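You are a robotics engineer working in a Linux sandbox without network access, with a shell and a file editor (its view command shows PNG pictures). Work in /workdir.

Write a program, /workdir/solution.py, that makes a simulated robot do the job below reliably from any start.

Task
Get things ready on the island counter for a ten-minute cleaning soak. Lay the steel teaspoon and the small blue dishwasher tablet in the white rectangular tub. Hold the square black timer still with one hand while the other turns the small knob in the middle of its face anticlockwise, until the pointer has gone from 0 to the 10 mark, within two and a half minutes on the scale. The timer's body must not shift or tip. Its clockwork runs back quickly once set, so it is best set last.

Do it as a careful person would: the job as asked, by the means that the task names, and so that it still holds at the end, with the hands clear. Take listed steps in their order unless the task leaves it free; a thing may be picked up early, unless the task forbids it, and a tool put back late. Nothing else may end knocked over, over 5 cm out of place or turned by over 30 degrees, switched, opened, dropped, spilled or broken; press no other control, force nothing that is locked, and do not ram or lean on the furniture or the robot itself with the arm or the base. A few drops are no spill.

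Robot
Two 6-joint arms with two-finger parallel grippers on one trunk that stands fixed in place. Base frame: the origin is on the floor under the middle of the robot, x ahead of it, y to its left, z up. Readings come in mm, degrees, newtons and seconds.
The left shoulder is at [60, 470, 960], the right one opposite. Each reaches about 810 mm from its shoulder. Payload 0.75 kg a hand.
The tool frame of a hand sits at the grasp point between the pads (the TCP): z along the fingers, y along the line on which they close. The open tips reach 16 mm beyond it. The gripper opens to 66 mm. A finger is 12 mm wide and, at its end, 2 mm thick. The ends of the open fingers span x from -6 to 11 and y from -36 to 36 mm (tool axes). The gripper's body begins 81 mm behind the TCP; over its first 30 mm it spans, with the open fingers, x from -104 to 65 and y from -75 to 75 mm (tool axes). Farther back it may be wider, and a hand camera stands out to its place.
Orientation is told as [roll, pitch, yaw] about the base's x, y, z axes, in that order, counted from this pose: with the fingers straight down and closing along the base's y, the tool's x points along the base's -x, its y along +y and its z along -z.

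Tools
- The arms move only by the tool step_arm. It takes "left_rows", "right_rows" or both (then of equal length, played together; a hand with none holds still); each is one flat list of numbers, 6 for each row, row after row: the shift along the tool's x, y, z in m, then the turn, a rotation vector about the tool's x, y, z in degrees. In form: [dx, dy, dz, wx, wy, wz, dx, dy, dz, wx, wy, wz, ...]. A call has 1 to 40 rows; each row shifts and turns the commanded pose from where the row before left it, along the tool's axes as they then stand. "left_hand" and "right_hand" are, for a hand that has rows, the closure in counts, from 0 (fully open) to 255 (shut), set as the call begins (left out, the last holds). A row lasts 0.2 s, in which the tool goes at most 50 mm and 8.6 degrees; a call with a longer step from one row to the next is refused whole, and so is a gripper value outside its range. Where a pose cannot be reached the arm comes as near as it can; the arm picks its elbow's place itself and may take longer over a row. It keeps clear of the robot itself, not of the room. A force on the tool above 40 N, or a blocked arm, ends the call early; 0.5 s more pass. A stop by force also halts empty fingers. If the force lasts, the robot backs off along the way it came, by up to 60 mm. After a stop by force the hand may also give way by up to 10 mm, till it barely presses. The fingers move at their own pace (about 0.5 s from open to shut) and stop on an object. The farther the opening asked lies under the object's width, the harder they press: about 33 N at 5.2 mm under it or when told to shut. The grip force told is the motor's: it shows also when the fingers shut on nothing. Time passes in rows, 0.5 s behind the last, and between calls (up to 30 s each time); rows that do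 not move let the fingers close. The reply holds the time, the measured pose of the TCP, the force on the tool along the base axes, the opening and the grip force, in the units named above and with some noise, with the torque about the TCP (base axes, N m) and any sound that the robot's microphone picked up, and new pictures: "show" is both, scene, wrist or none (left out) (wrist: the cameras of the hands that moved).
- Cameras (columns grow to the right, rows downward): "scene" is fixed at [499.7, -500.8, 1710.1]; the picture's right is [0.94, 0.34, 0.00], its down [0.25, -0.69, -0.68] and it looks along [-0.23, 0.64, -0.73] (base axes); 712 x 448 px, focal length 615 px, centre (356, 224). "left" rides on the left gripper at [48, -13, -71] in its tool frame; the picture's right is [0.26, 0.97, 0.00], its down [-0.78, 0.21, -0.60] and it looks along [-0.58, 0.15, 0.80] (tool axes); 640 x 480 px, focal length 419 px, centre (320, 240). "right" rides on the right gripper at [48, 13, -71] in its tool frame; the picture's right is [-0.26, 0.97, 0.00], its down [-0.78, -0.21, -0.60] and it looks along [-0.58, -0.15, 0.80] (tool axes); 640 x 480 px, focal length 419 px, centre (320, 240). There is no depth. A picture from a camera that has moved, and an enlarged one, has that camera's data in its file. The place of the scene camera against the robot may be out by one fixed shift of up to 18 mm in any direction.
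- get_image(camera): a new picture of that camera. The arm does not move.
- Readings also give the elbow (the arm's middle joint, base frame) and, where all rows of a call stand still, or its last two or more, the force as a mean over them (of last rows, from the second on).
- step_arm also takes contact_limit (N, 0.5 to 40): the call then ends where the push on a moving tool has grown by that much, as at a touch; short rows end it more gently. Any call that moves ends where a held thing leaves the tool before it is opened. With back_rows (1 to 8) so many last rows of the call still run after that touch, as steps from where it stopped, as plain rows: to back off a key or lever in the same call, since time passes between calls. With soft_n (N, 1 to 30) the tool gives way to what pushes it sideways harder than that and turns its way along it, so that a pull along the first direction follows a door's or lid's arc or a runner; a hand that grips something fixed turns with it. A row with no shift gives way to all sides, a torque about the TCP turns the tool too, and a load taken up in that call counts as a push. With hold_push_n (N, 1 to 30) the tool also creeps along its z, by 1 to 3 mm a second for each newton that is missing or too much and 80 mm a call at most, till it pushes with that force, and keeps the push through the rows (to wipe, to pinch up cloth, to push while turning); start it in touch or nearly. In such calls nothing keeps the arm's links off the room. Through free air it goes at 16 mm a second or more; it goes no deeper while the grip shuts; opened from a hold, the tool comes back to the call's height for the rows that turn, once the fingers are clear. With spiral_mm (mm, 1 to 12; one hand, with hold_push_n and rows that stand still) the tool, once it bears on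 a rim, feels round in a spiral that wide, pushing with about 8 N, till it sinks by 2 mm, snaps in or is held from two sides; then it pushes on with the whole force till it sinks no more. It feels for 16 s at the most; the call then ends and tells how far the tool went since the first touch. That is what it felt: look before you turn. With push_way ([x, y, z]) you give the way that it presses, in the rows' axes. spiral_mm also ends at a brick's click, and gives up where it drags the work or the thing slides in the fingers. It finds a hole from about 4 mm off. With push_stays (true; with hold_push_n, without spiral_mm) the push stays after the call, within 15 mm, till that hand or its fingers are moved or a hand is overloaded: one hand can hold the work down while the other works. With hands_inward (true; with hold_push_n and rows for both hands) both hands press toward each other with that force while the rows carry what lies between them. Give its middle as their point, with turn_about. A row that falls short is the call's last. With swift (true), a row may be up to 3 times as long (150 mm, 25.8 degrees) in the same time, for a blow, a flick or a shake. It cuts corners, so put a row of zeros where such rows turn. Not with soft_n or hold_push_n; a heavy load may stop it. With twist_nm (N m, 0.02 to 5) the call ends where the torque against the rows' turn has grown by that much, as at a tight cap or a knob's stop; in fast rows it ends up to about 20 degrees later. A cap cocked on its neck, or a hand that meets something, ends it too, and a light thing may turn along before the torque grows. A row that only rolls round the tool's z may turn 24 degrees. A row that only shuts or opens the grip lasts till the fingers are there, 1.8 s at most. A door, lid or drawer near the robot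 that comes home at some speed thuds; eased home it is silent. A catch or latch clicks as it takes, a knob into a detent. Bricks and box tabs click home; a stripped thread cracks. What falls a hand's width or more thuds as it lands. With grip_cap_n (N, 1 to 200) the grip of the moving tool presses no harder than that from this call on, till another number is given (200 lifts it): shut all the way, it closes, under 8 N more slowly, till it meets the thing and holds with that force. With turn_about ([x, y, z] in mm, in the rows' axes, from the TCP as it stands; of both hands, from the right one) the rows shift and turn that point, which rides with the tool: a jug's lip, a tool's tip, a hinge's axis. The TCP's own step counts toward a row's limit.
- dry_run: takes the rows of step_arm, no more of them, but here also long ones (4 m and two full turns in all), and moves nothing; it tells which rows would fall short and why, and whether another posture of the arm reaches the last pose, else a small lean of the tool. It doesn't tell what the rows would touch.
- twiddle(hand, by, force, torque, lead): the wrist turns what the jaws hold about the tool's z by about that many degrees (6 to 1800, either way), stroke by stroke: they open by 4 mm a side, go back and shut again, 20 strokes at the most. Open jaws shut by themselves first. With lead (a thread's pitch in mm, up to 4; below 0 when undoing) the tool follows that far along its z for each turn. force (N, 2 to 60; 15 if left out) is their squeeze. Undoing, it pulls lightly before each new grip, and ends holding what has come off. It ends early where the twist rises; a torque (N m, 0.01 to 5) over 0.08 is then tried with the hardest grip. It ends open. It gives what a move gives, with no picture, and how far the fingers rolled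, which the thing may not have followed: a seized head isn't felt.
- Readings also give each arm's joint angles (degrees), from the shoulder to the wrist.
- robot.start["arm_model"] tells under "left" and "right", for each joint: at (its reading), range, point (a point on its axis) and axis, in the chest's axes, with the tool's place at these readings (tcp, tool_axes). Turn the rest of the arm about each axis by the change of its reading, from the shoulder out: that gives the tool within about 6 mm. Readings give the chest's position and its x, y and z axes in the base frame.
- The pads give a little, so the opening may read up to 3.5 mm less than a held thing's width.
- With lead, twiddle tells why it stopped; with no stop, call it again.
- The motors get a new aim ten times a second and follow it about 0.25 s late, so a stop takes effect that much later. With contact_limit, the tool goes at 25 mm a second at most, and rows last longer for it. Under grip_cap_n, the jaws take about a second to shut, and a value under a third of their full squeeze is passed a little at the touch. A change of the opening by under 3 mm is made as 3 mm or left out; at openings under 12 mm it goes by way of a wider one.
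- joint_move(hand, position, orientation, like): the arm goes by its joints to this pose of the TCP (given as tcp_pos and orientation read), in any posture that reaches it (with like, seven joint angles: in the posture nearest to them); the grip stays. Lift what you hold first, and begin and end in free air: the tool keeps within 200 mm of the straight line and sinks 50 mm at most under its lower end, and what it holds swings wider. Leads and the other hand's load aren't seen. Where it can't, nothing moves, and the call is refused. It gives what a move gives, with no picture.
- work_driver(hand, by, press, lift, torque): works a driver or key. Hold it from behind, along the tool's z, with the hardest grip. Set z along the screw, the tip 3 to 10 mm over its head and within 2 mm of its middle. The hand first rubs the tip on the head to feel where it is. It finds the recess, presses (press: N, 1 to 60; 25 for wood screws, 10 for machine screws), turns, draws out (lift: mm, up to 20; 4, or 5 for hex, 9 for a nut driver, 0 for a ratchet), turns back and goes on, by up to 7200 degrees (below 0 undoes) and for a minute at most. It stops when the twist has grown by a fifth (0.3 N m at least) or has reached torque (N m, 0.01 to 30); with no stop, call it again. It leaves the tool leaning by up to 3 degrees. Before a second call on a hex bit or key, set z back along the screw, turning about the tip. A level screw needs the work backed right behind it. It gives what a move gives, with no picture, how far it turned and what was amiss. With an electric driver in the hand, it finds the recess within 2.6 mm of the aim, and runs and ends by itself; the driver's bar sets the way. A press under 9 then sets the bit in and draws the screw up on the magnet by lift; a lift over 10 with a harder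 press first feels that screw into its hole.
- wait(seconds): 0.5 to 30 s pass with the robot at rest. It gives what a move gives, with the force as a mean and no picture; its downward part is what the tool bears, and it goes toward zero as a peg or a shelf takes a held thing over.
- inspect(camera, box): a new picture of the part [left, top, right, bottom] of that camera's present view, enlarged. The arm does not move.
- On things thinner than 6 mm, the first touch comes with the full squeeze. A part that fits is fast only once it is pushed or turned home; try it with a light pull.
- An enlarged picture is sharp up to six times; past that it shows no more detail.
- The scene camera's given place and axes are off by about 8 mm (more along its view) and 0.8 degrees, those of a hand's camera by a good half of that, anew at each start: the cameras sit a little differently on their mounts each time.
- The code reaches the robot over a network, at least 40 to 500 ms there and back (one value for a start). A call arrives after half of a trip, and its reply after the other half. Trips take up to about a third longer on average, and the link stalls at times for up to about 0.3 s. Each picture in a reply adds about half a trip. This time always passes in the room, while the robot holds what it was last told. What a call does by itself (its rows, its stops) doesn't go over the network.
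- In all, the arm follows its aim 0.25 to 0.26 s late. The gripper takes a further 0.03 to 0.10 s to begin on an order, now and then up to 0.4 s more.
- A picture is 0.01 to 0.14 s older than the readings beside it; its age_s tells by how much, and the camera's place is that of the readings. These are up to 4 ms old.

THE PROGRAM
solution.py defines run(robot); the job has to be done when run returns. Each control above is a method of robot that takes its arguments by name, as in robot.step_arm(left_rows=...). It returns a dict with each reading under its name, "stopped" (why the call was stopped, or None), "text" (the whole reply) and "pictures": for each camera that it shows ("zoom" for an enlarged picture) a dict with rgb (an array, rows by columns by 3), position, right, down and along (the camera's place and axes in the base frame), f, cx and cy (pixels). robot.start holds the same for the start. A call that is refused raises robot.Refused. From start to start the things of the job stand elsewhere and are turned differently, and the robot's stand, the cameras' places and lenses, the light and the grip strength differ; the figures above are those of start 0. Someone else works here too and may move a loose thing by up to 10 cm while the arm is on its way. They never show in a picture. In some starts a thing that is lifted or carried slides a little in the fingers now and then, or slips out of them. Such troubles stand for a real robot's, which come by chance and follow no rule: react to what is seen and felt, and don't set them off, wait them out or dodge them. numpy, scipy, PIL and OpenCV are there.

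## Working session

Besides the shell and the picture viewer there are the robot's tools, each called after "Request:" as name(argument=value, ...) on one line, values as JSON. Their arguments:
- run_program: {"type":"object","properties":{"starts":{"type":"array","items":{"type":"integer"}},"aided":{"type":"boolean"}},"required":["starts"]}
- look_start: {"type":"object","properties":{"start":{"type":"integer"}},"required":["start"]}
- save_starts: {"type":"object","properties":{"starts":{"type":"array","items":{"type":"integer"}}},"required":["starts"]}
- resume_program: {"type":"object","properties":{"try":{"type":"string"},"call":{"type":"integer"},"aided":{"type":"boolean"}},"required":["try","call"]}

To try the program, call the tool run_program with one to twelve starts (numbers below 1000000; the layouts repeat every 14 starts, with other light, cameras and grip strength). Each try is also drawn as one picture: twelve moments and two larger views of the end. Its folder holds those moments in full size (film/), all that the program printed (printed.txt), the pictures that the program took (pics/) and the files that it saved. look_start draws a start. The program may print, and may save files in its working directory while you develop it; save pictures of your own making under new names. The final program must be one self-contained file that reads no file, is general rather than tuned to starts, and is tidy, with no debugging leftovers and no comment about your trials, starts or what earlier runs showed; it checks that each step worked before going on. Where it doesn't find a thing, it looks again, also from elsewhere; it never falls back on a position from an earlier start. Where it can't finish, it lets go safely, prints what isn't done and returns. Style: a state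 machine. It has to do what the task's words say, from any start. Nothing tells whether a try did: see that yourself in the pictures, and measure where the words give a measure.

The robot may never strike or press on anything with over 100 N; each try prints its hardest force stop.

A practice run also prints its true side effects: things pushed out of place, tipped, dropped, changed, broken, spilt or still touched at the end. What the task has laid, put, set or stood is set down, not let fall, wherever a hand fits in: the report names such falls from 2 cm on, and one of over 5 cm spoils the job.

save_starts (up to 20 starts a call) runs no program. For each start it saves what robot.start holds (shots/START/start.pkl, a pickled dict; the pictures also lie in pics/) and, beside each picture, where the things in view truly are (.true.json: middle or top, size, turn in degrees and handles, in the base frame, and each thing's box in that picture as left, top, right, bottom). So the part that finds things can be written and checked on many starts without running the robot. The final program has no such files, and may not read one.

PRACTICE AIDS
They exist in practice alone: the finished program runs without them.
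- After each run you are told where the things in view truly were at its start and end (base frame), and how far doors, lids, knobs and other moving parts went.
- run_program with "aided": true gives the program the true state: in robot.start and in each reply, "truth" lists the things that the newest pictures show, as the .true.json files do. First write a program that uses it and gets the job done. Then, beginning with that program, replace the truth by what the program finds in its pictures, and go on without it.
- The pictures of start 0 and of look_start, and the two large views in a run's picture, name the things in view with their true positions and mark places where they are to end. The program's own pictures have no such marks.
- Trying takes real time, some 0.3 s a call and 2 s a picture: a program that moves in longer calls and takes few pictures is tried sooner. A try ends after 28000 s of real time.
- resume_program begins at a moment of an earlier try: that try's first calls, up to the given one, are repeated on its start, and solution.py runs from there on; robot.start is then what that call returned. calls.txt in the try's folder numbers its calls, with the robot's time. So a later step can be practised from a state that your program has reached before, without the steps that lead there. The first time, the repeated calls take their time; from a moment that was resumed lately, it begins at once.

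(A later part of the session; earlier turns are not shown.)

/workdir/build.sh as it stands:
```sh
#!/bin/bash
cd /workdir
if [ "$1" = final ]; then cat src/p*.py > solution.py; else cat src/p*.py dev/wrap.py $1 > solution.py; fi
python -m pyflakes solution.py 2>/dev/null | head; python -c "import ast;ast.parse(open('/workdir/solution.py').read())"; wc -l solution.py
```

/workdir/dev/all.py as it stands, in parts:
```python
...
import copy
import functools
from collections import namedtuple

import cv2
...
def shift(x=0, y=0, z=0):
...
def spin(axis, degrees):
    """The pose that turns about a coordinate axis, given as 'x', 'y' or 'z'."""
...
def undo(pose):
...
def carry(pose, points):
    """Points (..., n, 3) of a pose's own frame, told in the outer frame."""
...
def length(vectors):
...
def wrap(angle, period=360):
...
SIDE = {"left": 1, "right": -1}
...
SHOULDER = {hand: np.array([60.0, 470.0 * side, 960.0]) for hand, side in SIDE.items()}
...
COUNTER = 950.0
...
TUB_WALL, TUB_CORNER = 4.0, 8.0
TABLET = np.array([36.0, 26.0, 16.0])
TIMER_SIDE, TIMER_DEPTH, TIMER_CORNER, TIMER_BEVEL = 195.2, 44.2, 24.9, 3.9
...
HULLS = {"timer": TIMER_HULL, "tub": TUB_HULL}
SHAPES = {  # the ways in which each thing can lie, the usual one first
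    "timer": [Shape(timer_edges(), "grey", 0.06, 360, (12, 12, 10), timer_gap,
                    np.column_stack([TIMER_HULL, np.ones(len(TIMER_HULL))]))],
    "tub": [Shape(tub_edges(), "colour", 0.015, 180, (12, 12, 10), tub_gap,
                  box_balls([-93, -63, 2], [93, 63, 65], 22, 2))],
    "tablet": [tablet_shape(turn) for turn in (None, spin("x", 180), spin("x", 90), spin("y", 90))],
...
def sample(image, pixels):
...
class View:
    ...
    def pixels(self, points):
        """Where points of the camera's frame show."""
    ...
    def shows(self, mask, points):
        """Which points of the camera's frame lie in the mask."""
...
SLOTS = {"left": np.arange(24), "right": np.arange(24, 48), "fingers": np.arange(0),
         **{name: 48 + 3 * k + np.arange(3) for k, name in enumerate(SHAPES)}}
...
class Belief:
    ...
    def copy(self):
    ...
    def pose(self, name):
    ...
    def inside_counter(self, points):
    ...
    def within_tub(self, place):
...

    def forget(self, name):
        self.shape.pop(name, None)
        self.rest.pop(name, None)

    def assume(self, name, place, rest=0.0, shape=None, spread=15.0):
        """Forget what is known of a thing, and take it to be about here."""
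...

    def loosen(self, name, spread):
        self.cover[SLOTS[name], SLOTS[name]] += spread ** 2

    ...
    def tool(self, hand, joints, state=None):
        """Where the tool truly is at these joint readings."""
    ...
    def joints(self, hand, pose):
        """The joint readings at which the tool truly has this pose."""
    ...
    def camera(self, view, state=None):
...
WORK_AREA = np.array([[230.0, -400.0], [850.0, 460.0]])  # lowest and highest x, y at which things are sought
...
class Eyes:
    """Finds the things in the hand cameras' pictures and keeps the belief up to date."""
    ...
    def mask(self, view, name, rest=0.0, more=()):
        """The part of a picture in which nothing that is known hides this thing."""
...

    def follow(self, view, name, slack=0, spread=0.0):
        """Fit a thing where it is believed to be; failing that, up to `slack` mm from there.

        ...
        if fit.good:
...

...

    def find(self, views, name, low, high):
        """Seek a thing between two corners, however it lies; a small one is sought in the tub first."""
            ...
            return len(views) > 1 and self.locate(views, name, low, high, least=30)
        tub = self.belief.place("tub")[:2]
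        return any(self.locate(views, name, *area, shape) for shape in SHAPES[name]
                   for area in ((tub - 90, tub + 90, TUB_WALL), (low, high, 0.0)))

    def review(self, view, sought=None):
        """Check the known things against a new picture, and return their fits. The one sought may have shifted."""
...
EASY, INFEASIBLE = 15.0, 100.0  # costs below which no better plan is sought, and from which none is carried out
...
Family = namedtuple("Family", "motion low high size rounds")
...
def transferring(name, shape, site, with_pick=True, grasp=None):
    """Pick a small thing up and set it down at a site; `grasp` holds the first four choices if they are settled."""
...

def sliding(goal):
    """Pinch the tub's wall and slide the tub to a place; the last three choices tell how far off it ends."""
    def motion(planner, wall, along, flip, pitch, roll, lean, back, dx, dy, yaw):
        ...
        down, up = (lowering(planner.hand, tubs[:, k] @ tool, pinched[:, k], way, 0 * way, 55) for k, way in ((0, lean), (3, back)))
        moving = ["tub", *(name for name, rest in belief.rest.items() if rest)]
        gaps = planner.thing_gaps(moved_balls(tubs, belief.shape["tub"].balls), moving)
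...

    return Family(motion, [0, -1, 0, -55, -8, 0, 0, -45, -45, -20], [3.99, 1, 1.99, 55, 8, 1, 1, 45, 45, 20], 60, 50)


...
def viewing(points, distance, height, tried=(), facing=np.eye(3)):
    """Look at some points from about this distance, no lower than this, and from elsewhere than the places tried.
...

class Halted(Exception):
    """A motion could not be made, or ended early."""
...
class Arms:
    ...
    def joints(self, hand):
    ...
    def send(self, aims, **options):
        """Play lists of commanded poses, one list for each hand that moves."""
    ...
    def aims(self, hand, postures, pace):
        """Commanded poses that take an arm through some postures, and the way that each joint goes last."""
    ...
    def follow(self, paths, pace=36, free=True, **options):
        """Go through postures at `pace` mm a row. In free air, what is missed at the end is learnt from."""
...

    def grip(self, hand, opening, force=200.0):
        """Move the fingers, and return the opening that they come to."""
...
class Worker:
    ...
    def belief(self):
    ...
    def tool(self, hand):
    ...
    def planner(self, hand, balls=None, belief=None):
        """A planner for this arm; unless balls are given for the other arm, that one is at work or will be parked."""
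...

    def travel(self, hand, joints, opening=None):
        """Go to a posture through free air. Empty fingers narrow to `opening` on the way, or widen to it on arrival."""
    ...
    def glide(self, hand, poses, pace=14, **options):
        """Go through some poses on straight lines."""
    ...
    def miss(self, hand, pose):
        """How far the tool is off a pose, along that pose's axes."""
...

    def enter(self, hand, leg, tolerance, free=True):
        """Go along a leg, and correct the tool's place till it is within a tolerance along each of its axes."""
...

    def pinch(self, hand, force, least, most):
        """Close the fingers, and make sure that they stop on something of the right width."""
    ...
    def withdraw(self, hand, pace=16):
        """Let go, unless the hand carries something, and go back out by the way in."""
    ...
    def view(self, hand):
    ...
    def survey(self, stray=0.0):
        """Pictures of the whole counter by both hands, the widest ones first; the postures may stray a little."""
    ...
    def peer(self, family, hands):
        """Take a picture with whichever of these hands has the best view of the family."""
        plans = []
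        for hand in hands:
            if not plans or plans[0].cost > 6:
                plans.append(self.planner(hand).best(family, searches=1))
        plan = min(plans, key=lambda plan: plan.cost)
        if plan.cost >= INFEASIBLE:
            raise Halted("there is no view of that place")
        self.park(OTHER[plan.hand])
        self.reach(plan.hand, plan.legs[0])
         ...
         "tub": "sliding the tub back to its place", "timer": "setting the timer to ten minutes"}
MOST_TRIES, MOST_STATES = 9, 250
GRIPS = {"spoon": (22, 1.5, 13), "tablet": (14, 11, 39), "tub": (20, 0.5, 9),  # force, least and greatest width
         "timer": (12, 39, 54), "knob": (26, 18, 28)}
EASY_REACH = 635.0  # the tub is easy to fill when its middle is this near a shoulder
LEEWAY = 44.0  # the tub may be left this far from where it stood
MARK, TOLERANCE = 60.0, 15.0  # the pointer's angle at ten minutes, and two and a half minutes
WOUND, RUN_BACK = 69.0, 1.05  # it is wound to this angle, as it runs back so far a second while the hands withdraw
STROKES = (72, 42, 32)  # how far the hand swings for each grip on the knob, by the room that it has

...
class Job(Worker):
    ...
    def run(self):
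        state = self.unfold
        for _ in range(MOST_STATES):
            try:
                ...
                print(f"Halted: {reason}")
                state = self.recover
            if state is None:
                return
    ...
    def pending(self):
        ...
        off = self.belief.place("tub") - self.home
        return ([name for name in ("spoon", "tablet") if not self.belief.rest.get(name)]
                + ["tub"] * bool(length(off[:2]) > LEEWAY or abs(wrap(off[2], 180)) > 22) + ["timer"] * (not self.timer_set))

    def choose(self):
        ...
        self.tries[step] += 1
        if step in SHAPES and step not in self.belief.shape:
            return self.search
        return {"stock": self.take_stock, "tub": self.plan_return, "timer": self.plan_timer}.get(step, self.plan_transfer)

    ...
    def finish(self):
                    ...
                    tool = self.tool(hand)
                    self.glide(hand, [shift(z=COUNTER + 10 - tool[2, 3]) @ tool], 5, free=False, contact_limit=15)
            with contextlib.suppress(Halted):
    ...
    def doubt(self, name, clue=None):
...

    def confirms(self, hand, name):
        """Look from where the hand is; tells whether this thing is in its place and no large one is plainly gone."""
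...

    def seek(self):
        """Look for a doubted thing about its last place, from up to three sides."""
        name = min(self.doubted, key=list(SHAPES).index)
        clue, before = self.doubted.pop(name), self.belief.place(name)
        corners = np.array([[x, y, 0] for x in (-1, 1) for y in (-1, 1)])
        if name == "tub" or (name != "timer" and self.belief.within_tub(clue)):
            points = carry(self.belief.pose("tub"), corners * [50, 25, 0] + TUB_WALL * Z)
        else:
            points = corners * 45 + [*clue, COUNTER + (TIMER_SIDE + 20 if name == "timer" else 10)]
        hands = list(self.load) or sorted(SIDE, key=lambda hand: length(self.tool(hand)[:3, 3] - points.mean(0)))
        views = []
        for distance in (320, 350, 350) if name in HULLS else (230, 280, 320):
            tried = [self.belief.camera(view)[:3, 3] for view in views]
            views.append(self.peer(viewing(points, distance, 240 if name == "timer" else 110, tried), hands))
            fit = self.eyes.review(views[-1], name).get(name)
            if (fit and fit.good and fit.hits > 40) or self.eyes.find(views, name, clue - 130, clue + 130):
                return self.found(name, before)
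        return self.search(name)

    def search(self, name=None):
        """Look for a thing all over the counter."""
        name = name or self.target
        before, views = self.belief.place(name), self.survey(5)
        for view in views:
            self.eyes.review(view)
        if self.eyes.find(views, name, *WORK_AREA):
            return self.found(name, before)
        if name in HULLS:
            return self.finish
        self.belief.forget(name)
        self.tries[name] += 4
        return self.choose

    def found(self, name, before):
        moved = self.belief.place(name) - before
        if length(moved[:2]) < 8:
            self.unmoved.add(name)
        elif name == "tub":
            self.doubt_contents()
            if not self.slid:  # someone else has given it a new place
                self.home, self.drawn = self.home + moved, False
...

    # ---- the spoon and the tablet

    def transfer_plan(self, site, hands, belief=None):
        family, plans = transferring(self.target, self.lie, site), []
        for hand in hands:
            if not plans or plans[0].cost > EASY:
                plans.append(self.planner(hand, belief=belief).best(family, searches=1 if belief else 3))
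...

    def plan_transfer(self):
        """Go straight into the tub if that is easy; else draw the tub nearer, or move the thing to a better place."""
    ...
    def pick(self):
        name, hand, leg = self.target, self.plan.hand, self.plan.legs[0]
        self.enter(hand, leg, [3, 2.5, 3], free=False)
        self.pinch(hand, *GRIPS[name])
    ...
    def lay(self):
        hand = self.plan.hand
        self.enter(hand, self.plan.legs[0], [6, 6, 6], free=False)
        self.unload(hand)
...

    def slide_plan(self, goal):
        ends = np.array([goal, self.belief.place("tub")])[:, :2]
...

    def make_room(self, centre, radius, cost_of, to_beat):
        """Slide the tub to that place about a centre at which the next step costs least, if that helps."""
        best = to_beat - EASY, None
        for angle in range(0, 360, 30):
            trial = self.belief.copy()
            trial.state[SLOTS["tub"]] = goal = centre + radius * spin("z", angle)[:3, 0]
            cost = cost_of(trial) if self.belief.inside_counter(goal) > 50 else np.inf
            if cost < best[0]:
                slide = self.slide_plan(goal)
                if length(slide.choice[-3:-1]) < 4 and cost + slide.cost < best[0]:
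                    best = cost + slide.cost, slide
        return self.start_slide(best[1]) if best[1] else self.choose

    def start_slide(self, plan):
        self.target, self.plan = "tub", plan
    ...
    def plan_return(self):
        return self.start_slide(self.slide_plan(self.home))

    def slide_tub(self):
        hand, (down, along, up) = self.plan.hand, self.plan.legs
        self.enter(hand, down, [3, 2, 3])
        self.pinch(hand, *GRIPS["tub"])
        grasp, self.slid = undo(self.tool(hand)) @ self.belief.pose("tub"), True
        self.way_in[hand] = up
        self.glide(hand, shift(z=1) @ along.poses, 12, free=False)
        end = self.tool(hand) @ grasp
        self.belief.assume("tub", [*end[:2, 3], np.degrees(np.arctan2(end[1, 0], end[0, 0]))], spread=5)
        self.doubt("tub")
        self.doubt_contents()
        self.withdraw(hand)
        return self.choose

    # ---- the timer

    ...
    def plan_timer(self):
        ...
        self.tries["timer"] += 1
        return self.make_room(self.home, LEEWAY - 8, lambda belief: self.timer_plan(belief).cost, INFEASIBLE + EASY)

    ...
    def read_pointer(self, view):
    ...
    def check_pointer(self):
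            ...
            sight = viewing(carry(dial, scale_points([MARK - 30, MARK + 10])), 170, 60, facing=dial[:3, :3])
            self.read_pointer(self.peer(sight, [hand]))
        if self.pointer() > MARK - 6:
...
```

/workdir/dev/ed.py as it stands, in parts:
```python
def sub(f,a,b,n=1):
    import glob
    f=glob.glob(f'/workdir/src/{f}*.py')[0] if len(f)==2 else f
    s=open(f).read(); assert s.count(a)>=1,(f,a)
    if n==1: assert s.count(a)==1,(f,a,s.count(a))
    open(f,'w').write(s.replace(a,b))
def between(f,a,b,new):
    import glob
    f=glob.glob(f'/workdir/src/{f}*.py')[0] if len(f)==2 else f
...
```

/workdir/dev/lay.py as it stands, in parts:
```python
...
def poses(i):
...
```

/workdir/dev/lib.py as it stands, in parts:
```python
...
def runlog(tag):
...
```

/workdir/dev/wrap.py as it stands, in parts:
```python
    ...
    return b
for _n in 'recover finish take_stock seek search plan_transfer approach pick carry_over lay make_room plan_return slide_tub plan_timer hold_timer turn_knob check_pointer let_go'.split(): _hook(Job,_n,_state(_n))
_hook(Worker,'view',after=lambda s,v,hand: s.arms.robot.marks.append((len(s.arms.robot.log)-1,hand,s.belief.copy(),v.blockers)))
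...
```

View /workdir/my/p.png

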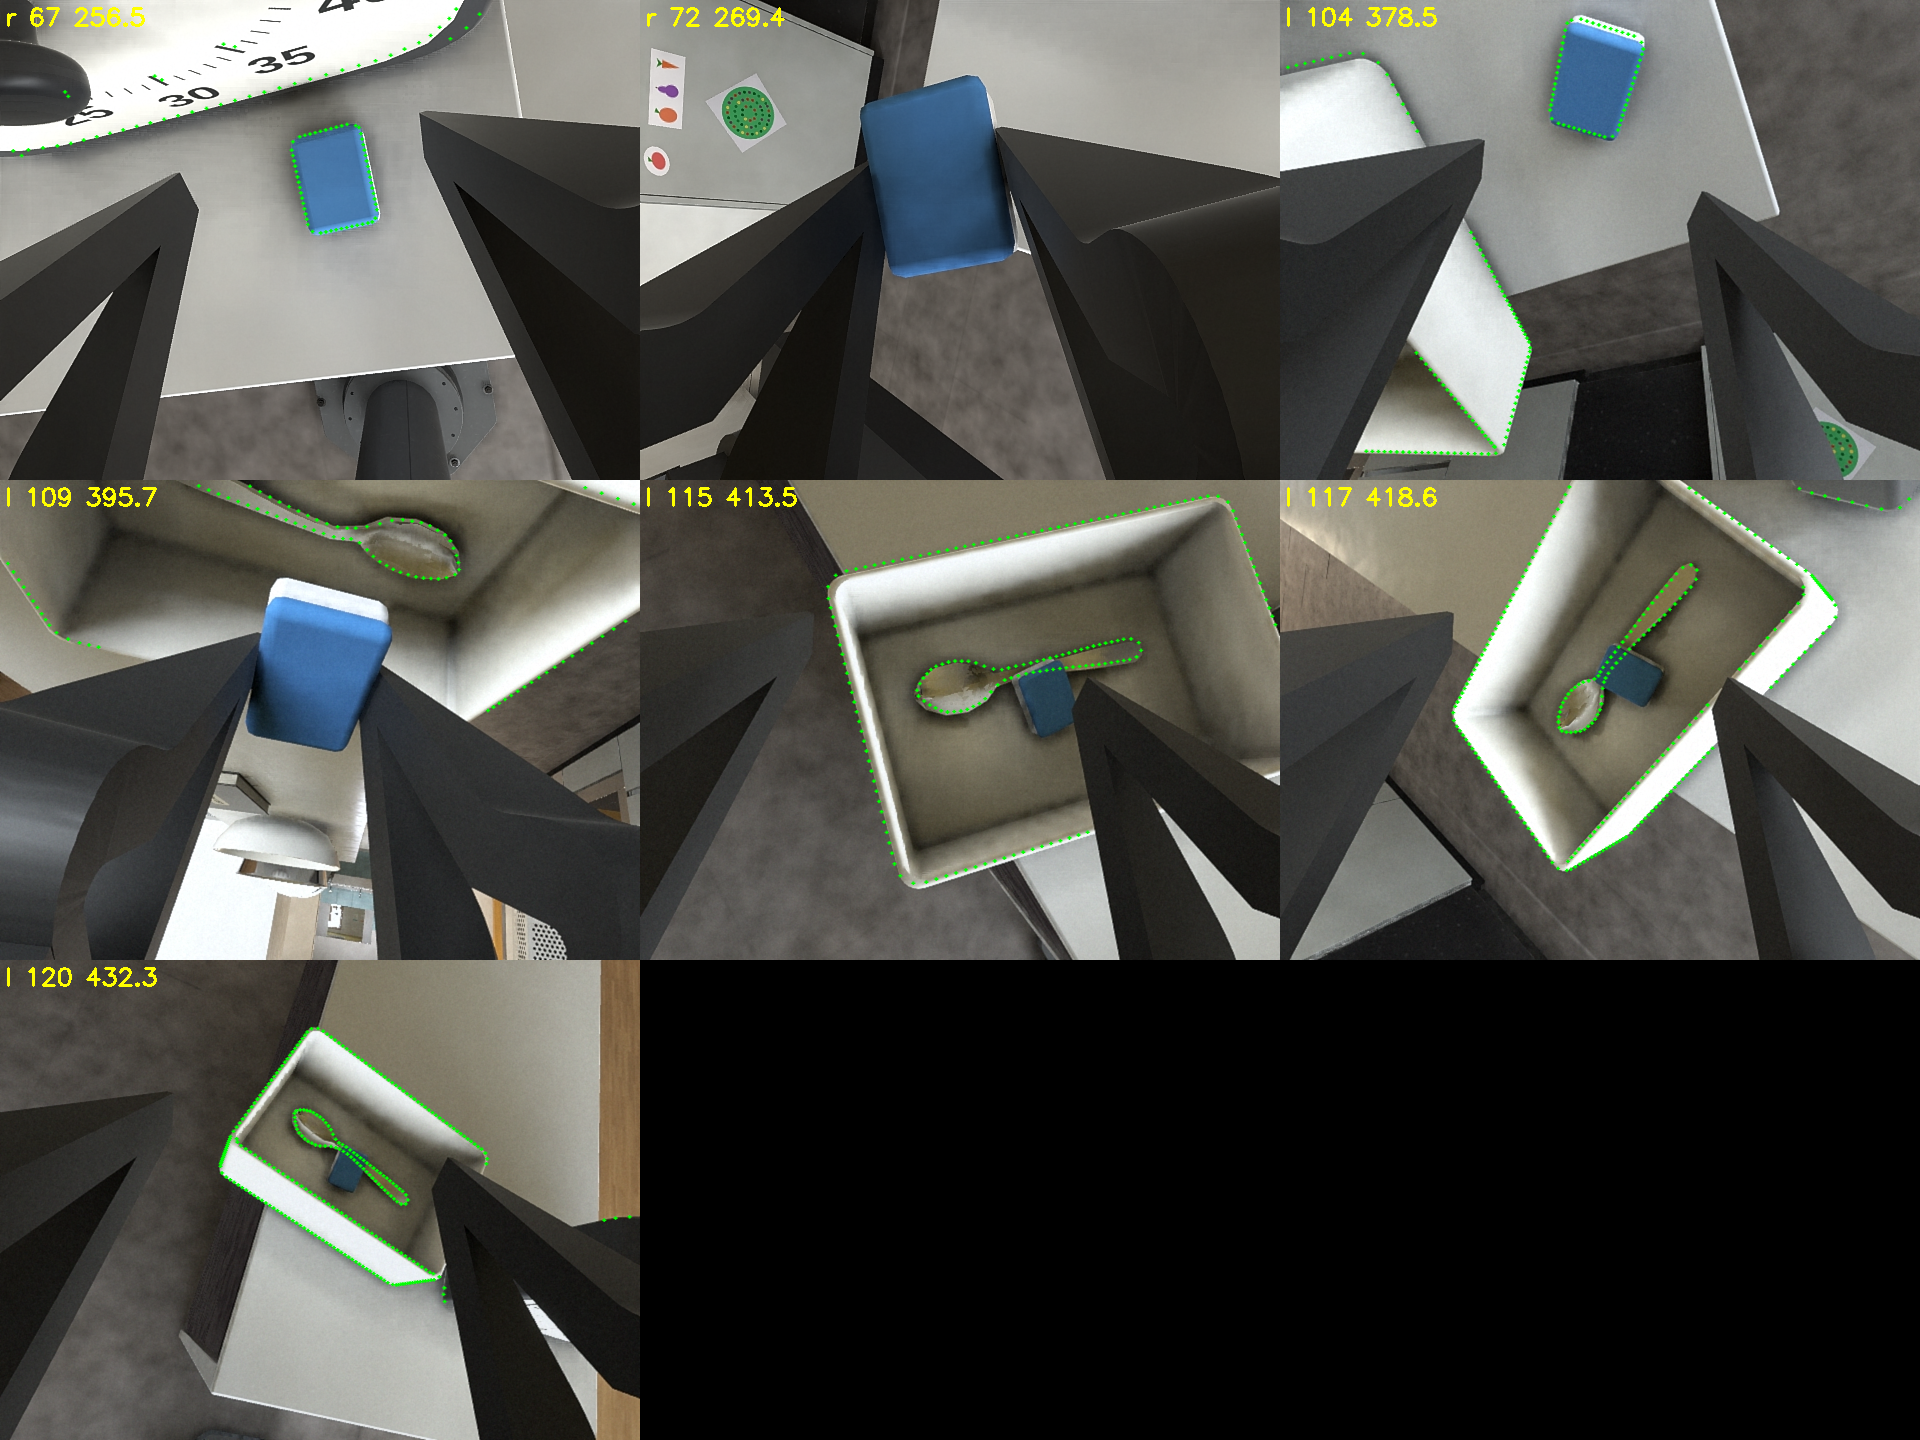

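```bash
cd /workdir/dev && export OMP_NUM_THREADS=1 OPENBLAS_NUM_THREADS=1 && cat > t6.py <<'E'
from lib import *
def blue(E,view):
    x, y = np.meshgrid(np.arange(-88, 89, 2), np.arange(-58, 59, 2))
    points = carry(E.belief.pose("tub"), np.stack([x, y, 18 + 0 * x], -1))
    seen = carry(undo(E.belief.camera(view)), points)
    shown = view.shows(E.mask(view, "tablet", TUB_WALL), seen)
    if shown.sum()<300: return None
    colour = np.log(sample(view.rgb, view.pixels(seen)) + 10)
    b=(colour[...,2]-colour[...,0])[shown]
    s=np.sort(b)[::-1]
    return np.median(b),s[20],s[60]
for d in sorted(glob.glob('/workdir/runs/01[45]_*')):
    tag=d.split('/')[-1]; log,V=runlog(tag); A=[];B=[]
    for v,w in zip(V[8:],V[9:]):
        E=Eyes(); E.belief=w.before
        if 'tub' not in E.belief.shape: continue
        r=blue(E,v)
        if r: (A if w.before.rest.get('tablet') else B).append(f'{r[0]:.1f}/{r[2]:.2f}')
    print(tag,'IN',*A,'\n    OUT',*B)
E
python t6.py
```

```text
014_start14 IN -0.3/0.69 
    OUT -0.2/-0.17 -0.3/-0.07 -0.2/-0.18
014_start15 IN -0.4/0.55 -0.4/0.51 -0.4/0.48 
    OUT -0.4/-0.32 -0.4/-0.27 -0.4/-0.27 -0.4/-0.30 -0.4/0.51
014_start17 IN -0.4/0.45 -0.4/0.47 -0.4/0.47 -0.4/0.44 
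    OUT -0.4/-0.25 -0.3/-0.25 -0.4/-0.24 -0.3/-0.12 -0.4/-0.26 -0.3/-0.03 -0.4/0.47
014_start18 IN -0.3/0.55 -0.3/-0.29 -0.3/-0.16 -0.3/0.58 -0.3/0.56 
    OUT -0.2/-0.21 -0.3/-0.22 -0.3/-0.22 -0.3/-0.27 -0.3/-0.25 -0.3/-0.13 -0.3/-0.25
015_start20 IN -0.2/0.72 
    OUT -0.2/-0.18 -0.2/-0.08
015_start22 IN -0.2/0.61 -0.2/0.55 -0.2/-0.12 
    OUT -0.2/-0.14 -0.2/-0.12 -0.2/-0.04
015_start23 IN -0.3/0.61 
    OUT -0.3/-0.29 -0.3/-0.24 -0.3/-0.27
015_start24 IN -0.3/0.54 -0.3/0.47 
    OUT -0.3/-0.28 -0.3/-0.24 -0.3/-0.28
015_start29 IN -0.3/0.67 -0.3/0.62 -0.3/0.63 -0.3/0.62 
    OUT -0.3/-0.23 -0.3/-0.22 -0.3/-0.19 -0.3/-0.14 -0.3/-0.09 -0.3/0.64
015_start47 IN -0.2/0.55 -0.3/0.69 -0.3/0.68 -0.3/0.65 
    OUT -0.2/-0.17 -0.2/-0.17 -0.2/-0.12 -0.3/-0.19 -0.2/-0.10 -0.2/-0.13 -0.2/-0.14 -0.2/-0.10 -0.2/-0.09 -0.2/0.63 -0.2/0.60 -0.2/0.62 -0.2/0.54 -0.2/0.39 -0.2/0.53 -0.3/-0.17 -0.3/-0.23 -0.3/0.68
```

```bash
cd /workdir/dev && python - <<'E'
from ed import *
sub('p4','''    def find(self, views, name, low, high):''','''    def spot_tablet_in_tub(self, view):
        """Know the tablet in the tub by its blue alone, as it may lean on the spoon there."""
        x, y = np.meshgrid(np.arange(-88, 89, 2), np.arange(-58, 59, 2))
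        points = carry(self.belief.pose("tub"), np.stack([x, y, TUB_WALL + TABLET[2] + 0 * x], -1))
        seen = carry(undo(self.belief.camera(view)), points)
        shown = view.shows(self.mask(view, "tablet", TUB_WALL), seen)
        red, _, blue = np.log(sample(view.rgb, view.pixels(seen))[shown] + 10).T
        patch = points[shown][blue - red > np.median(blue - red) + 0.5] if shown.sum() > 600 else []
        if len(patch) > 70:
            self.belief.assume("tablet", [*np.median(patch, 0)[:2], 0], TUB_WALL)
        return len(patch) > 70

    def find(self, views, name, low, high):''')
sub('p4','''        tub = self.belief.place("tub")[:2]
        return any(''','''        if name == "tablet" and any(self.spot_tablet_in_tub(view) for view in views):
            return True
        tub = self.belief.place("tub")[:2]
        return any(''')
between('p6','    def follow(','    def grip(','''    def follow(self, paths, pace=36, free=True, resumes=3, **options):
        """Go through postures at `pace` mm a row. In free air, what is missed at the end is learnt from."""
        planned = {hand: self.aims(hand, postures, pace) for hand, postures in paths.items()}
        try:
            self.send({hand: aims for hand, (aims, _) in planned.items()}, **options)
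        except Halted as reason:  # in a stretched arm the joints' friction alone can read as too much force
            if not (resumes and "force" in str(reason) and any(self.joints(hand)[2] < STRETCHED for hand in paths)):
                raise
            rest = {hand: way[length(way - self.joints(hand)).argmin():] for hand, way in paths.items()}
            self.follow(rest, 0.75 * pace, free, resumes - 1, **options)
            return
        for hand, (_, ways) in planned.items():
            missed = paths[hand][-1] - self.joints(hand)
            if free and np.abs(missed).max() > 6:
                raise Halted(f"the {hand} arm fell short")
            if free:
                self.bias[hand][ways + 1, np.arange(6)] += 0.6 * np.clip(missed, -0.5, 0.5) * (ways != 0)
                self.bias[hand] = np.clip(self.bias[hand], -0.8, 0.8)

''')
sub('p6','''class Halted(Exception):''','''STRETCHED = 45.0  # the elbow's angle below which the force reading is mostly friction


class Halted(Exception):''')
between('p7','    def enter(','    def pinch(','''    def enter(self, hand, leg, tolerance):
        """Go along a leg, and correct the tool's place till it is within a tolerance along each of its axes."""
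        self.way_in[hand], goal = leg, leg.poses[-1]
        self.glide(hand, leg.poses[1:])
        for _ in range(3):
            if (self.miss(hand, goal) > tolerance).any() and self.miss(hand, goal).max() < 10:
                self.glide(hand, [goal])
        if (self.miss(hand, goal) > 2 * np.asarray(tolerance) + 2).any():
            raise Halted(f"the {hand} hand does not get to its place")

''')
sub('p7','''            raise Halted("there is no view of that place")
''','''            return None
''')
sub('p7','"""Take a picture with whichever of these hands has the best view of the family."""','"""Take a picture with whichever of these hands has the best view of the family, if any has one."""')
sub('p8','self.enter(hand, leg, [3, 2.5, 3], free=False)','self.enter(hand, leg, [3, 2.5, 3])')
sub('p8','self.enter(hand, self.plan.legs[0], [6, 6, 6], free=False)','self.enter(hand, self.plan.legs[0], [4, 4, 4])')
sub('p8','free=False, contact_limit=15)','free=False, resumes=0, contact_limit=15)')
sub('p8','MOST_TRIES, MOST_STATES = 9, 250','MOST_TRIES, MOST_HALTS, MOST_STATES = 9, 12, 250')
sub('p8','''        state = self.unfold
''','''        state, halts = self.unfold, 0
''')
sub('p8','''                state = self.recover
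''','''                halts += 1
                state = self.recover if halts < MOST_HALTS else self.finish
''')
sub('p8','LEEWAY = 44.0  # the tub may be left this far from where it stood','LEEWAY, TWIST = 45.0, 25.0  # the tub may be left this far from where it stood, and turned so much')
sub('p8','abs(wrap(off[2], 180)) > 22)','abs(wrap(off[2], 180)) > TWIST)')
sub('p8','STROKES = (72, 42, 32) ','STROKES = (72, 42, 32, 24) ')
between('p8','    def seek(','    # ---- the spoon and the tablet','''    def seek(self):
        """Look for a doubted thing about its last place, from up to three sides."""
        name = self.next_doubt()
        clue, before = self.doubted[name], self.belief.place(name)
        corners = np.array([[x, y, 0] for x in (-1, 1) for y in (-1, 1)])
        if name == "tub" or (name != "timer" and self.belief.within_tub(clue)):
            points = carry(self.belief.pose("tub"), corners * [50, 25, 0] + TUB_WALL * Z)
        else:
            points = corners * 45 + [*clue, COUNTER + (TIMER_SIDE + 20 if name == "timer" else 10)]
        hands = list(self.load) or sorted(SIDE, key=lambda hand: length(self.tool(hand)[:3, 3] - points.mean(0)))
        views = []
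        for distance in (320, 350, 350) if name in HULLS else (230, 280, 320):
            tried = [self.belief.camera(view)[:3, 3] for view in views]
            view = self.peer(viewing(points, distance, 240 if name == "timer" else 110, tried), hands)
            if view:
                views.append(view)
                fit = self.eyes.review(view, name).get(name)
                if (fit and fit.good and fit.hits > 40) or self.eyes.find(views, name, clue - 130, clue + 130):
                    return self.found(name, before)
        return self.search

    def search(self):
        """Look for a doubted thing all over the counter."""
        name = self.next_doubt()
        before, views = self.belief.place(name), self.survey(5)
        for view in views:
            self.eyes.review(view)
        if self.eyes.find(views, name, *WORK_AREA):
            return self.found(name, before)
        if name in HULLS:
            return self.finish
        del self.doubted[name]
        self.belief.forget(name)
        self.tries[name] += 4
        return self.choose

    def found(self, name, before):
        del self.doubted[name]
        moved = self.belief.place(name) - before
        if length(moved[:2]) < 8:
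            self.unmoved.add(name)
        elif name == "tub":
            for thing in self.belief.contents():
                self.belief.forget(thing)
                self.doubt(thing, self.belief.place("tub"))
            if not self.slid:  # someone else has given it a new place
                self.home, self.drawn = self.home + moved, False
        self.slid &= name != "tub"
        return self.choose

''')
sub('p8','''    def confirms(''','''    def next_doubt(self):
        return min(self.doubted, key=list(SHAPES).index)

    def confirms(''')
sub('p8','''        if step in SHAPES and step not in self.belief.shape:
            return self.search''','''        if step in SHAPES and step not in self.belief.shape:
            self.doubt(step)
            return self.search''')
sub('p3','''    def forget(self, name):''','''    def contents(self):
        return [name for name, rest in self.rest.items() if rest]

    def forget(self, name):''')
sub('p5','''["tub", *(name for name, rest in belief.rest.items() if rest)]''','''["tub", *belief.contents()]''')
sub('p8','''([name for name in ("spoon", "tablet") if not self.belief.rest.get(name)]''','''([name for name in ("spoon", "tablet") if name not in self.belief.contents()]''')
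between('p8','    def slide_tub(','    # ---- the timer','''    def slide_tub(self):
        hand, (down, along, up) = self.plan.hand, self.plan.legs
        self.enter(hand, down, [3, 2, 3])
        self.pinch(hand, *GRIPS["tub"])
        start, self.slid, self.way_in[hand] = self.tool(hand), True, up
        self.glide(hand, shift(z=1) @ along.poses, 12, free=False)
        for name in ["tub", *self.belief.contents()]:
            self.belief.displace(name, self.tool(hand) @ undo(start), 5)
        self.doubt("tub")
        self.withdraw(hand)
        return self.choose

''')
sub('p3','''    def loosen(self, name, spread):''','''    def displace(self, name, motion, spread):
        pose = motion @ self.pose(name)
        place = [*pose[:2, 3], np.degrees(np.arctan2(pose[1, 0], pose[0, 0]))]
        self.assume(name, place, self.rest[name], self.shape[name], spread)

    def loosen(self, name, spread):''')
between('p8','    def make_room(','    def start_slide(','''    def make_room(self, centre, radius, cost_of, to_beat):
        """Slide the tub to that place about a centre at which the next step costs least, if that helps."""
        best = to_beat - EASY, None
        for angle, twist in itertools.product(range(0, 360, 45), (0, 5 - TWIST, TWIST - 5)):
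            trial = self.belief.copy()
            trial.state[SLOTS["tub"]] = goal = centre + radius * spin("z", angle)[:3, 0] + twist * Z
            cost = cost_of(trial) + abs(twist) / 10 if self.belief.inside_counter(goal) > 55 else np.inf
            if cost < best[0]:
                slide = self.slide_plan(goal, 0.5)
                best = min(best, (cost + slide.cost, slide), key=lambda entry: entry[0])
        return self.start_slide(best[1]) if best[1] else self.choose

''')
sub('p1','import functools\n','import functools\nimport itertools\n')
between('p8','    def slide_plan(','    def make_room(','''    def slide_plan(self, goal, slack=45.0):
        family, ends = sliding(goal, slack), np.array([goal, self.belief.place("tub")])[:, :2]
        hands = sorted(SIDE, key=lambda hand: length(ends - SHOULDER[hand][:2]).max())
        return self.best_plan(family, hands, 3 * EASY)

''')
between('p8','    def transfer_plan(','    def plan_transfer(','''    def transfer_plan(self, site, hands, belief=None):
        return self.best_plan(transferring(self.target, self.lie, site), hands, EASY, 1 if belief else 3, belief)

''')
sub('p7','''    def travel(''','''    def best_plan(self, family, hands, enough, searches=3, belief=None):
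        """The best plan of the first hand, unless that costs more than `enough` and the second has a better one."""
        plans = []
        for hand in hands:
            if not plans or plans[0].cost > enough:
                plans.append(self.planner(hand, belief=belief).best(family, searches=searches))
        return min(plans, key=lambda plan: plan.cost)

    def travel(''')
sub('p7','''        plans = []
        for hand in hands:
            if not plans or plans[0].cost > 6:
                plans.append(self.planner(hand).best(family, searches=1))
        plan = min(plans, key=lambda plan: plan.cost)
''','''        plan = self.best_plan(family, hands, 6, 1)
''')
sub('p5','''def sliding(goal):
    """Pinch the tub's wall and slide the tub to a place; the last three choices tell how far off it ends."""''','''def sliding(goal, slack):
    """Pinch the tub's wall and slide the tub to a place, or to within `slack` mm of it."""''')
sub('p5','''    return Family(motion, [0, -1, 0, -55, -8, 0, 0, -45, -45, -20], [3.99, 1, 1.99, 55, 8, 1, 1, 45, 45, 20], 60, 50)''','''    off = slack * np.array([1, 1, 0.45])
    return Family(motion, [0, -1, 0, -55, -8, 0, 0, *-off], [3.99, 1, 1.99, 55, 8, 1, 1, *off], 60, 50)''')
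sub('p8','LEEWAY - 8, lambda','LEEWAY - 6, lambda')
sub('p8','self.start_slide(self.slide_plan(self.home))','self.start_slide(self.slide_plan(self.home, 28))')
sub('p8','''            self.read_pointer(self.peer(sight, [hand]))''','''            self.read_pointer(self.peer(sight, [hand]) or self.view(hand))''')
sub('wrap.py',"plan_transfer approach","plan_transfer approach")
E
cd .. && ./build.sh
```

```text
1947 solution.py
```

Request:
run_program(starts=[34,48,25,27,49,54])

```text
start 34: the program ran to its end; ended at 385 s after 106 calls; force stops 0; side effects: none; picture: runs/016_start34/film.png
truly, at the start (base frame, mm): teaspoon middle [383.0, -53.0, 956.0], turned -30.0 degrees; white spoon tub top [595.0, 45.0, 954.0], turned -90.0 degrees; dishwasher tablet middle [356.0, -186.0, 958.0], turned -45.0 degrees; visual timer middle [579.0, -151.0, 1048.0], turned 176.0 degrees; timer dial middle [582.0, -107.0, 1048.0], turned to 0.0 degrees (shut 0.0, open 330.0); spoon tub middle [595.0, 45.0, 984.0], turned -90.0 degrees; muffin cup middle [460.0, 54.0, 801.0], turned -180.0 degrees
truly, at the end (base frame, mm): teaspoon middle [627.0, 77.0, 960.0], turned -51.0 degrees; white spoon tub top [621.0, 70.0, 954.0], turned -71.0 degrees; dishwasher tablet middle [611.0, 33.0, 962.0], turned 0.0 degrees; visual timer middle [578.0, -150.0, 1048.0], turned 177.0 degrees; timer dial middle [580.0, -106.0, 1048.0], turned to 55.3 degrees (shut 0.0, open 330.0); spoon tub middle [621.0, 70.0, 984.0], turned -71.0 degrees; muffin cup middle [560.0, 53.0, 801.0], turned -180.0 degrees; island baking cupboard top drawer middle [660.0, 43.0, 811.0], slid to 0.0 (shut 0.0, open 225.0); muffin cup middle [460.0, 54.0, 801.0], turned -180.0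 degrees; muffin cup middle [759.0, 55.0, 801.0], turned -180.0 degrees; muffin cup middle [862.0, 52.0, 801.0], turned -180.0 degrees
truly, parts that move: timer dial turns from 0 (shut) to 330 (open) degrees: 0 at the start, 0 to 65.7 on the way, 55.3 at the end; island baking cupboard top drawer slides from 0 (shut) to 225 (open) mm: 0 at the start, 0 to 0 on the way, 0 at the end
The spoon and the tablet are in the tub, and the timer is set.
take pick seek:spo slid seek:tub pick seek:tab seek:tim slid seek:tub turn turn turn cpu 353 calls 107

start 48: the program ran to its end; ended at 426 s after 126 calls; force stops 0; side effects: none; picture: runs/016_start48/film.png
truly, at the start (base frame, mm): teaspoon middle [383.0, -53.0, 956.0], turned -30.0 degrees; white spoon tub top [595.0, 45.0, 954.0], turned -90.0 degrees; dishwasher tablet middle [356.0, -186.0, 958.0], turned -45.0 degrees; visual timer middle [579.0, -151.0, 1048.0], turned 176.0 degrees; timer dial middle [582.0, -107.0, 1048.0], turned to 0.0 degrees (shut 0.0, open 330.0); spoon tub middle [595.0, 45.0, 984.0], turned -90.0 degrees
truly, at the end (base frame, mm): teaspoon middle [627.0, 82.0, 960.0], turned -47.0 degrees; white spoon tub top [621.0, 71.0, 954.0], turned -71.0 degrees; dishwasher tablet middle [619.0, 25.0, 962.0], turned 20.0 degrees; visual timer middle [578.0, -150.0, 1048.0], turned 177.0 degrees; timer dial middle [580.0, -105.0, 1048.0], turned to 58.8 degrees (shut 0.0, open 330.0); spoon tub middle [621.0, 71.0, 984.0], turned -71.0 degrees; muffin cup middle [560.0, 53.0, 801.0], turned -180.0 degrees; island baking cupboard top drawer middle [660.0, 43.0, 811.0], slid to 0.0 (shut 0.0, open 225.0); muffin cup middle [659.0, 53.0, 801.0], turned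 -180.0 degrees; muffin cup middle [460.0, 54.0, 801.0], turned -180.0 degrees; muffin cup middle [759.0, 55.0, 801.0], turned -180.0 degrees; muffin cup middle [862.0, 52.0, 801.0], turned -180.0 degrees
truly, parts that move: timer dial turns from 0 (shut) to 330 (open) degrees: 0 at the start, 0 to 69.4 on the way, 58.8 at the end; island baking cupboard top drawer slides from 0 (shut) to 225 (open) mm: 0 at the start, 0 to 0 on the way, 0 at the end
Halted: the left hand does not get to its place
The spoon and the tablet are in the tub, and the timer is set.
take pick seek:spo pick seek:tub seek:tab seek:tim slid seek:tub turn reco seek:tim seek:tub turn turn turn turn cpu 360 calls 127

start 25: the program ran to its end; ended at 263 s after 82 calls; force stops 0; side effects: none; picture: runs/016_start25/film.png
truly, at the start (base frame, mm): teaspoon middle [492.0, 294.0, 956.0], turned -27.0 degrees; white spoon tub top [686.0, 257.0, 954.0], turned -173.0 degrees; dishwasher tablet middle [542.0, 181.0, 958.0], turned -128.0 degrees; visual timer middle [472.0, 69.0, 1048.0], turned -7.0 degrees; timer dial middle [467.0, 25.0, 1048.0], turned to 0.0 degrees (shut 0.0, open 330.0); spoon tub middle [686.0, 257.0, 984.0], turned -173.0 degrees
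truly, at the end (base frame, mm): teaspoon middle [684.0, 260.0, 960.0], turned -178.0 degrees; white spoon tub top [686.0, 257.0, 954.0], turned -173.0 degrees; visual timer middle [472.0, 69.0, 1048.0], turned -7.0 degrees; timer dial middle [466.0, 25.0, 1048.0], turned to 58.2 degrees (shut 0.0, open 330.0); spoon tub middle [686.0, 257.0, 984.0], turned -173.0 degrees
truly, parts that move: timer dial turns from 0 (shut) to 330 (open) degrees: 0 at the start, 0 to 67.7 on the way, 58.2 at the end
The spoon and the tablet are in the tub, and the timer is set.
take pick seek:spo pick seek:tab seek:tim seek:tub seek:tim turn cpu 41 calls 83

start 27: the program ran to its end; ended at 239 s after 82 calls; force stops 0; side effects: none; picture: runs/016_start27/film.png
truly, at the start (base frame, mm): teaspoon middle [331.0, -88.0, 955.0], turned 5.0 degrees; white spoon tub top [560.0, 115.0, 954.0], turned -106.0 degrees; dishwasher tablet middle [431.0, 38.0, 958.0], turned 21.0 degrees; visual timer middle [499.0, -86.0, 1048.0], turned -151.0 degrees; timer dial middle [478.0, -47.0, 1048.0], turned to 0.0 degrees (shut 0.0, open 330.0); spoon tub middle [560.0, 115.0, 984.0], turned -106.0 degrees; muffin cup middle [410.0, 104.0, 801.0], turned -180.0 degrees; muffin cup middle [510.0, 103.0, 801.0], turned -180.0 degrees
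truly, at the end (base frame, mm): teaspoon middle [580.0, 118.0, 960.0], turned 61.0 degrees; white spoon tub top [560.0, 115.0, 954.0], turned -106.0 degrees; dishwasher tablet middle [545.0, 137.0, 962.0], turned -14.0 degrees; visual timer middle [499.0, -85.0, 1048.0], turned -152.0 degrees; timer dial middle [478.0, -46.0, 1048.0], turned to 58.6 degrees (shut 0.0, open 330.0); spoon tub middle [560.0, 115.0, 984.0], turned -106.0 degrees; muffin cup middle [510.0, 103.0, 801.0], turned -180.0 degrees; muffin cup middle [410.0, 104.0, 801.0], turned -180.0 degrees; island baking cupboard top drawer middle [610.0, 93.0, 811.0], slid to 0.0 (shut 0.0, open 225.0); muffin cup middle [609.0, 103.0, 801.0], turned -180.0 degrees; muffin cup middle [709.0, 105.0, 801.0], turned -180.0 degrees
truly, parts that move: timer dial turns from 0 (shut) to 330 (open) degrees: 0 at the start, 0 to 68.2 on the way, 58.6 at the end; island baking cupboard top drawer slides from 0 (shut) to 225 (open) mm: 0 at the start, 0 to 0 on the way, 0 at the end
The spoon and the tablet are in the tub, and the timer is set.
take pick seek:tub seek:spo pick seek:tab seek:tim turn cpu 24 calls 83

start 49: the program ran to its end; ended at 251 s after 72 calls; force stops 0; side effects: none; picture: runs/016_start49/film.png
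truly, at the start (base frame, mm): teaspoon middle [382.0, -83.0, 955.0], turned -2.0 degrees; white spoon tub top [514.0, 46.0, 954.0], turned -5.0 degrees; dishwasher tablet middle [379.0, -22.0, 958.0], turned -151.0 degrees; visual timer middle [494.0, -211.0, 1048.0], turned -130.0 degrees; timer dial middle [461.0, -182.0, 1048.0], turned to 0.0 degrees (shut 0.0, open 330.0); spoon tub middle [514.0, 46.0, 984.0], turned -5.0 degrees
truly, at the end (base frame, mm): teaspoon middle [518.0, 51.0, 960.0], turned -1.0 degrees; white spoon tub top [514.0, 46.0, 954.0], turned -5.0 degrees; dishwasher tablet middle [502.0, 21.0, 962.0], turned -158.0 degrees; visual timer middle [494.0, -211.0, 1048.0], turned -130.0 degrees; timer dial middle [461.0, -183.0, 1048.0], turned to 57.0 degrees (shut 0.0, open 330.0); spoon tub middle [514.0, 46.0, 984.0], turned -5.0 degrees; muffin cup middle [460.0, 4.0, 801.0], turned -180.0 degrees; island baking cupboard top drawer middle [660.0, -7.0, 811.0], slid to 0.0 (shut 0.0, open 225.0); muffin cup middle [659.0, 3.0, 801.0], turned -180.0 degrees
truly, parts that move: timer dial turns from 0 (shut) to 330 (open) degrees: 0 at the start, 0 to 68.4 on the way, 57 at the end; island baking cupboard top drawer slides from 0 (shut) to 225 (open) mm: 0 at the start, 0 to 0 on the way, 0 at the end
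The spoon and the tablet are in the tub, and the timer is set.
take pick seek:spo pick seek:tab seek:tim turn cpu 49 calls 73

start 54: the program ran to its end; ended at 208 s after 71 calls; force stops 0; side effects: none; picture: runs/016_start54/film.png
truly, at the start (base frame, mm): teaspoon middle [420.0, 78.0, 956.0], turned 56.0 degrees; white spoon tub top [599.0, 145.0, 954.0], turned 172.0 degrees; dishwasher tablet middle [416.0, -78.0, 958.0], turned -29.0 degrees; visual timer middle [600.0, -92.0, 1048.0], turned -37.0 degrees; timer dial middle [573.0, -128.0, 1048.0], turned to 0.0 degrees (shut 0.0, open 330.0); spoon tub middle [599.0, 145.0, 984.0], turned 172.0 degrees
truly, at the end (base frame, mm): visual timer middle [599.0, -92.0, 1048.0], turned -37.0 degrees; timer dial middle [572.0, -127.0, 1048.0], turned to 58.3 degrees (shut 0.0, open 330.0); spoon tub middle [599.0, 145.0, 984.0], turned 172.0 degrees
truly, parts that move: timer dial turns from 0 (shut) to 330 (open) degrees: 0 at the start, 0 to 68.8 on the way, 58.3 at the end
The spoon and the tablet are in the tub, and the timer is set.
take pick seek:spo pick seek:tab seek:tim turn cpu 23 calls 72
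```

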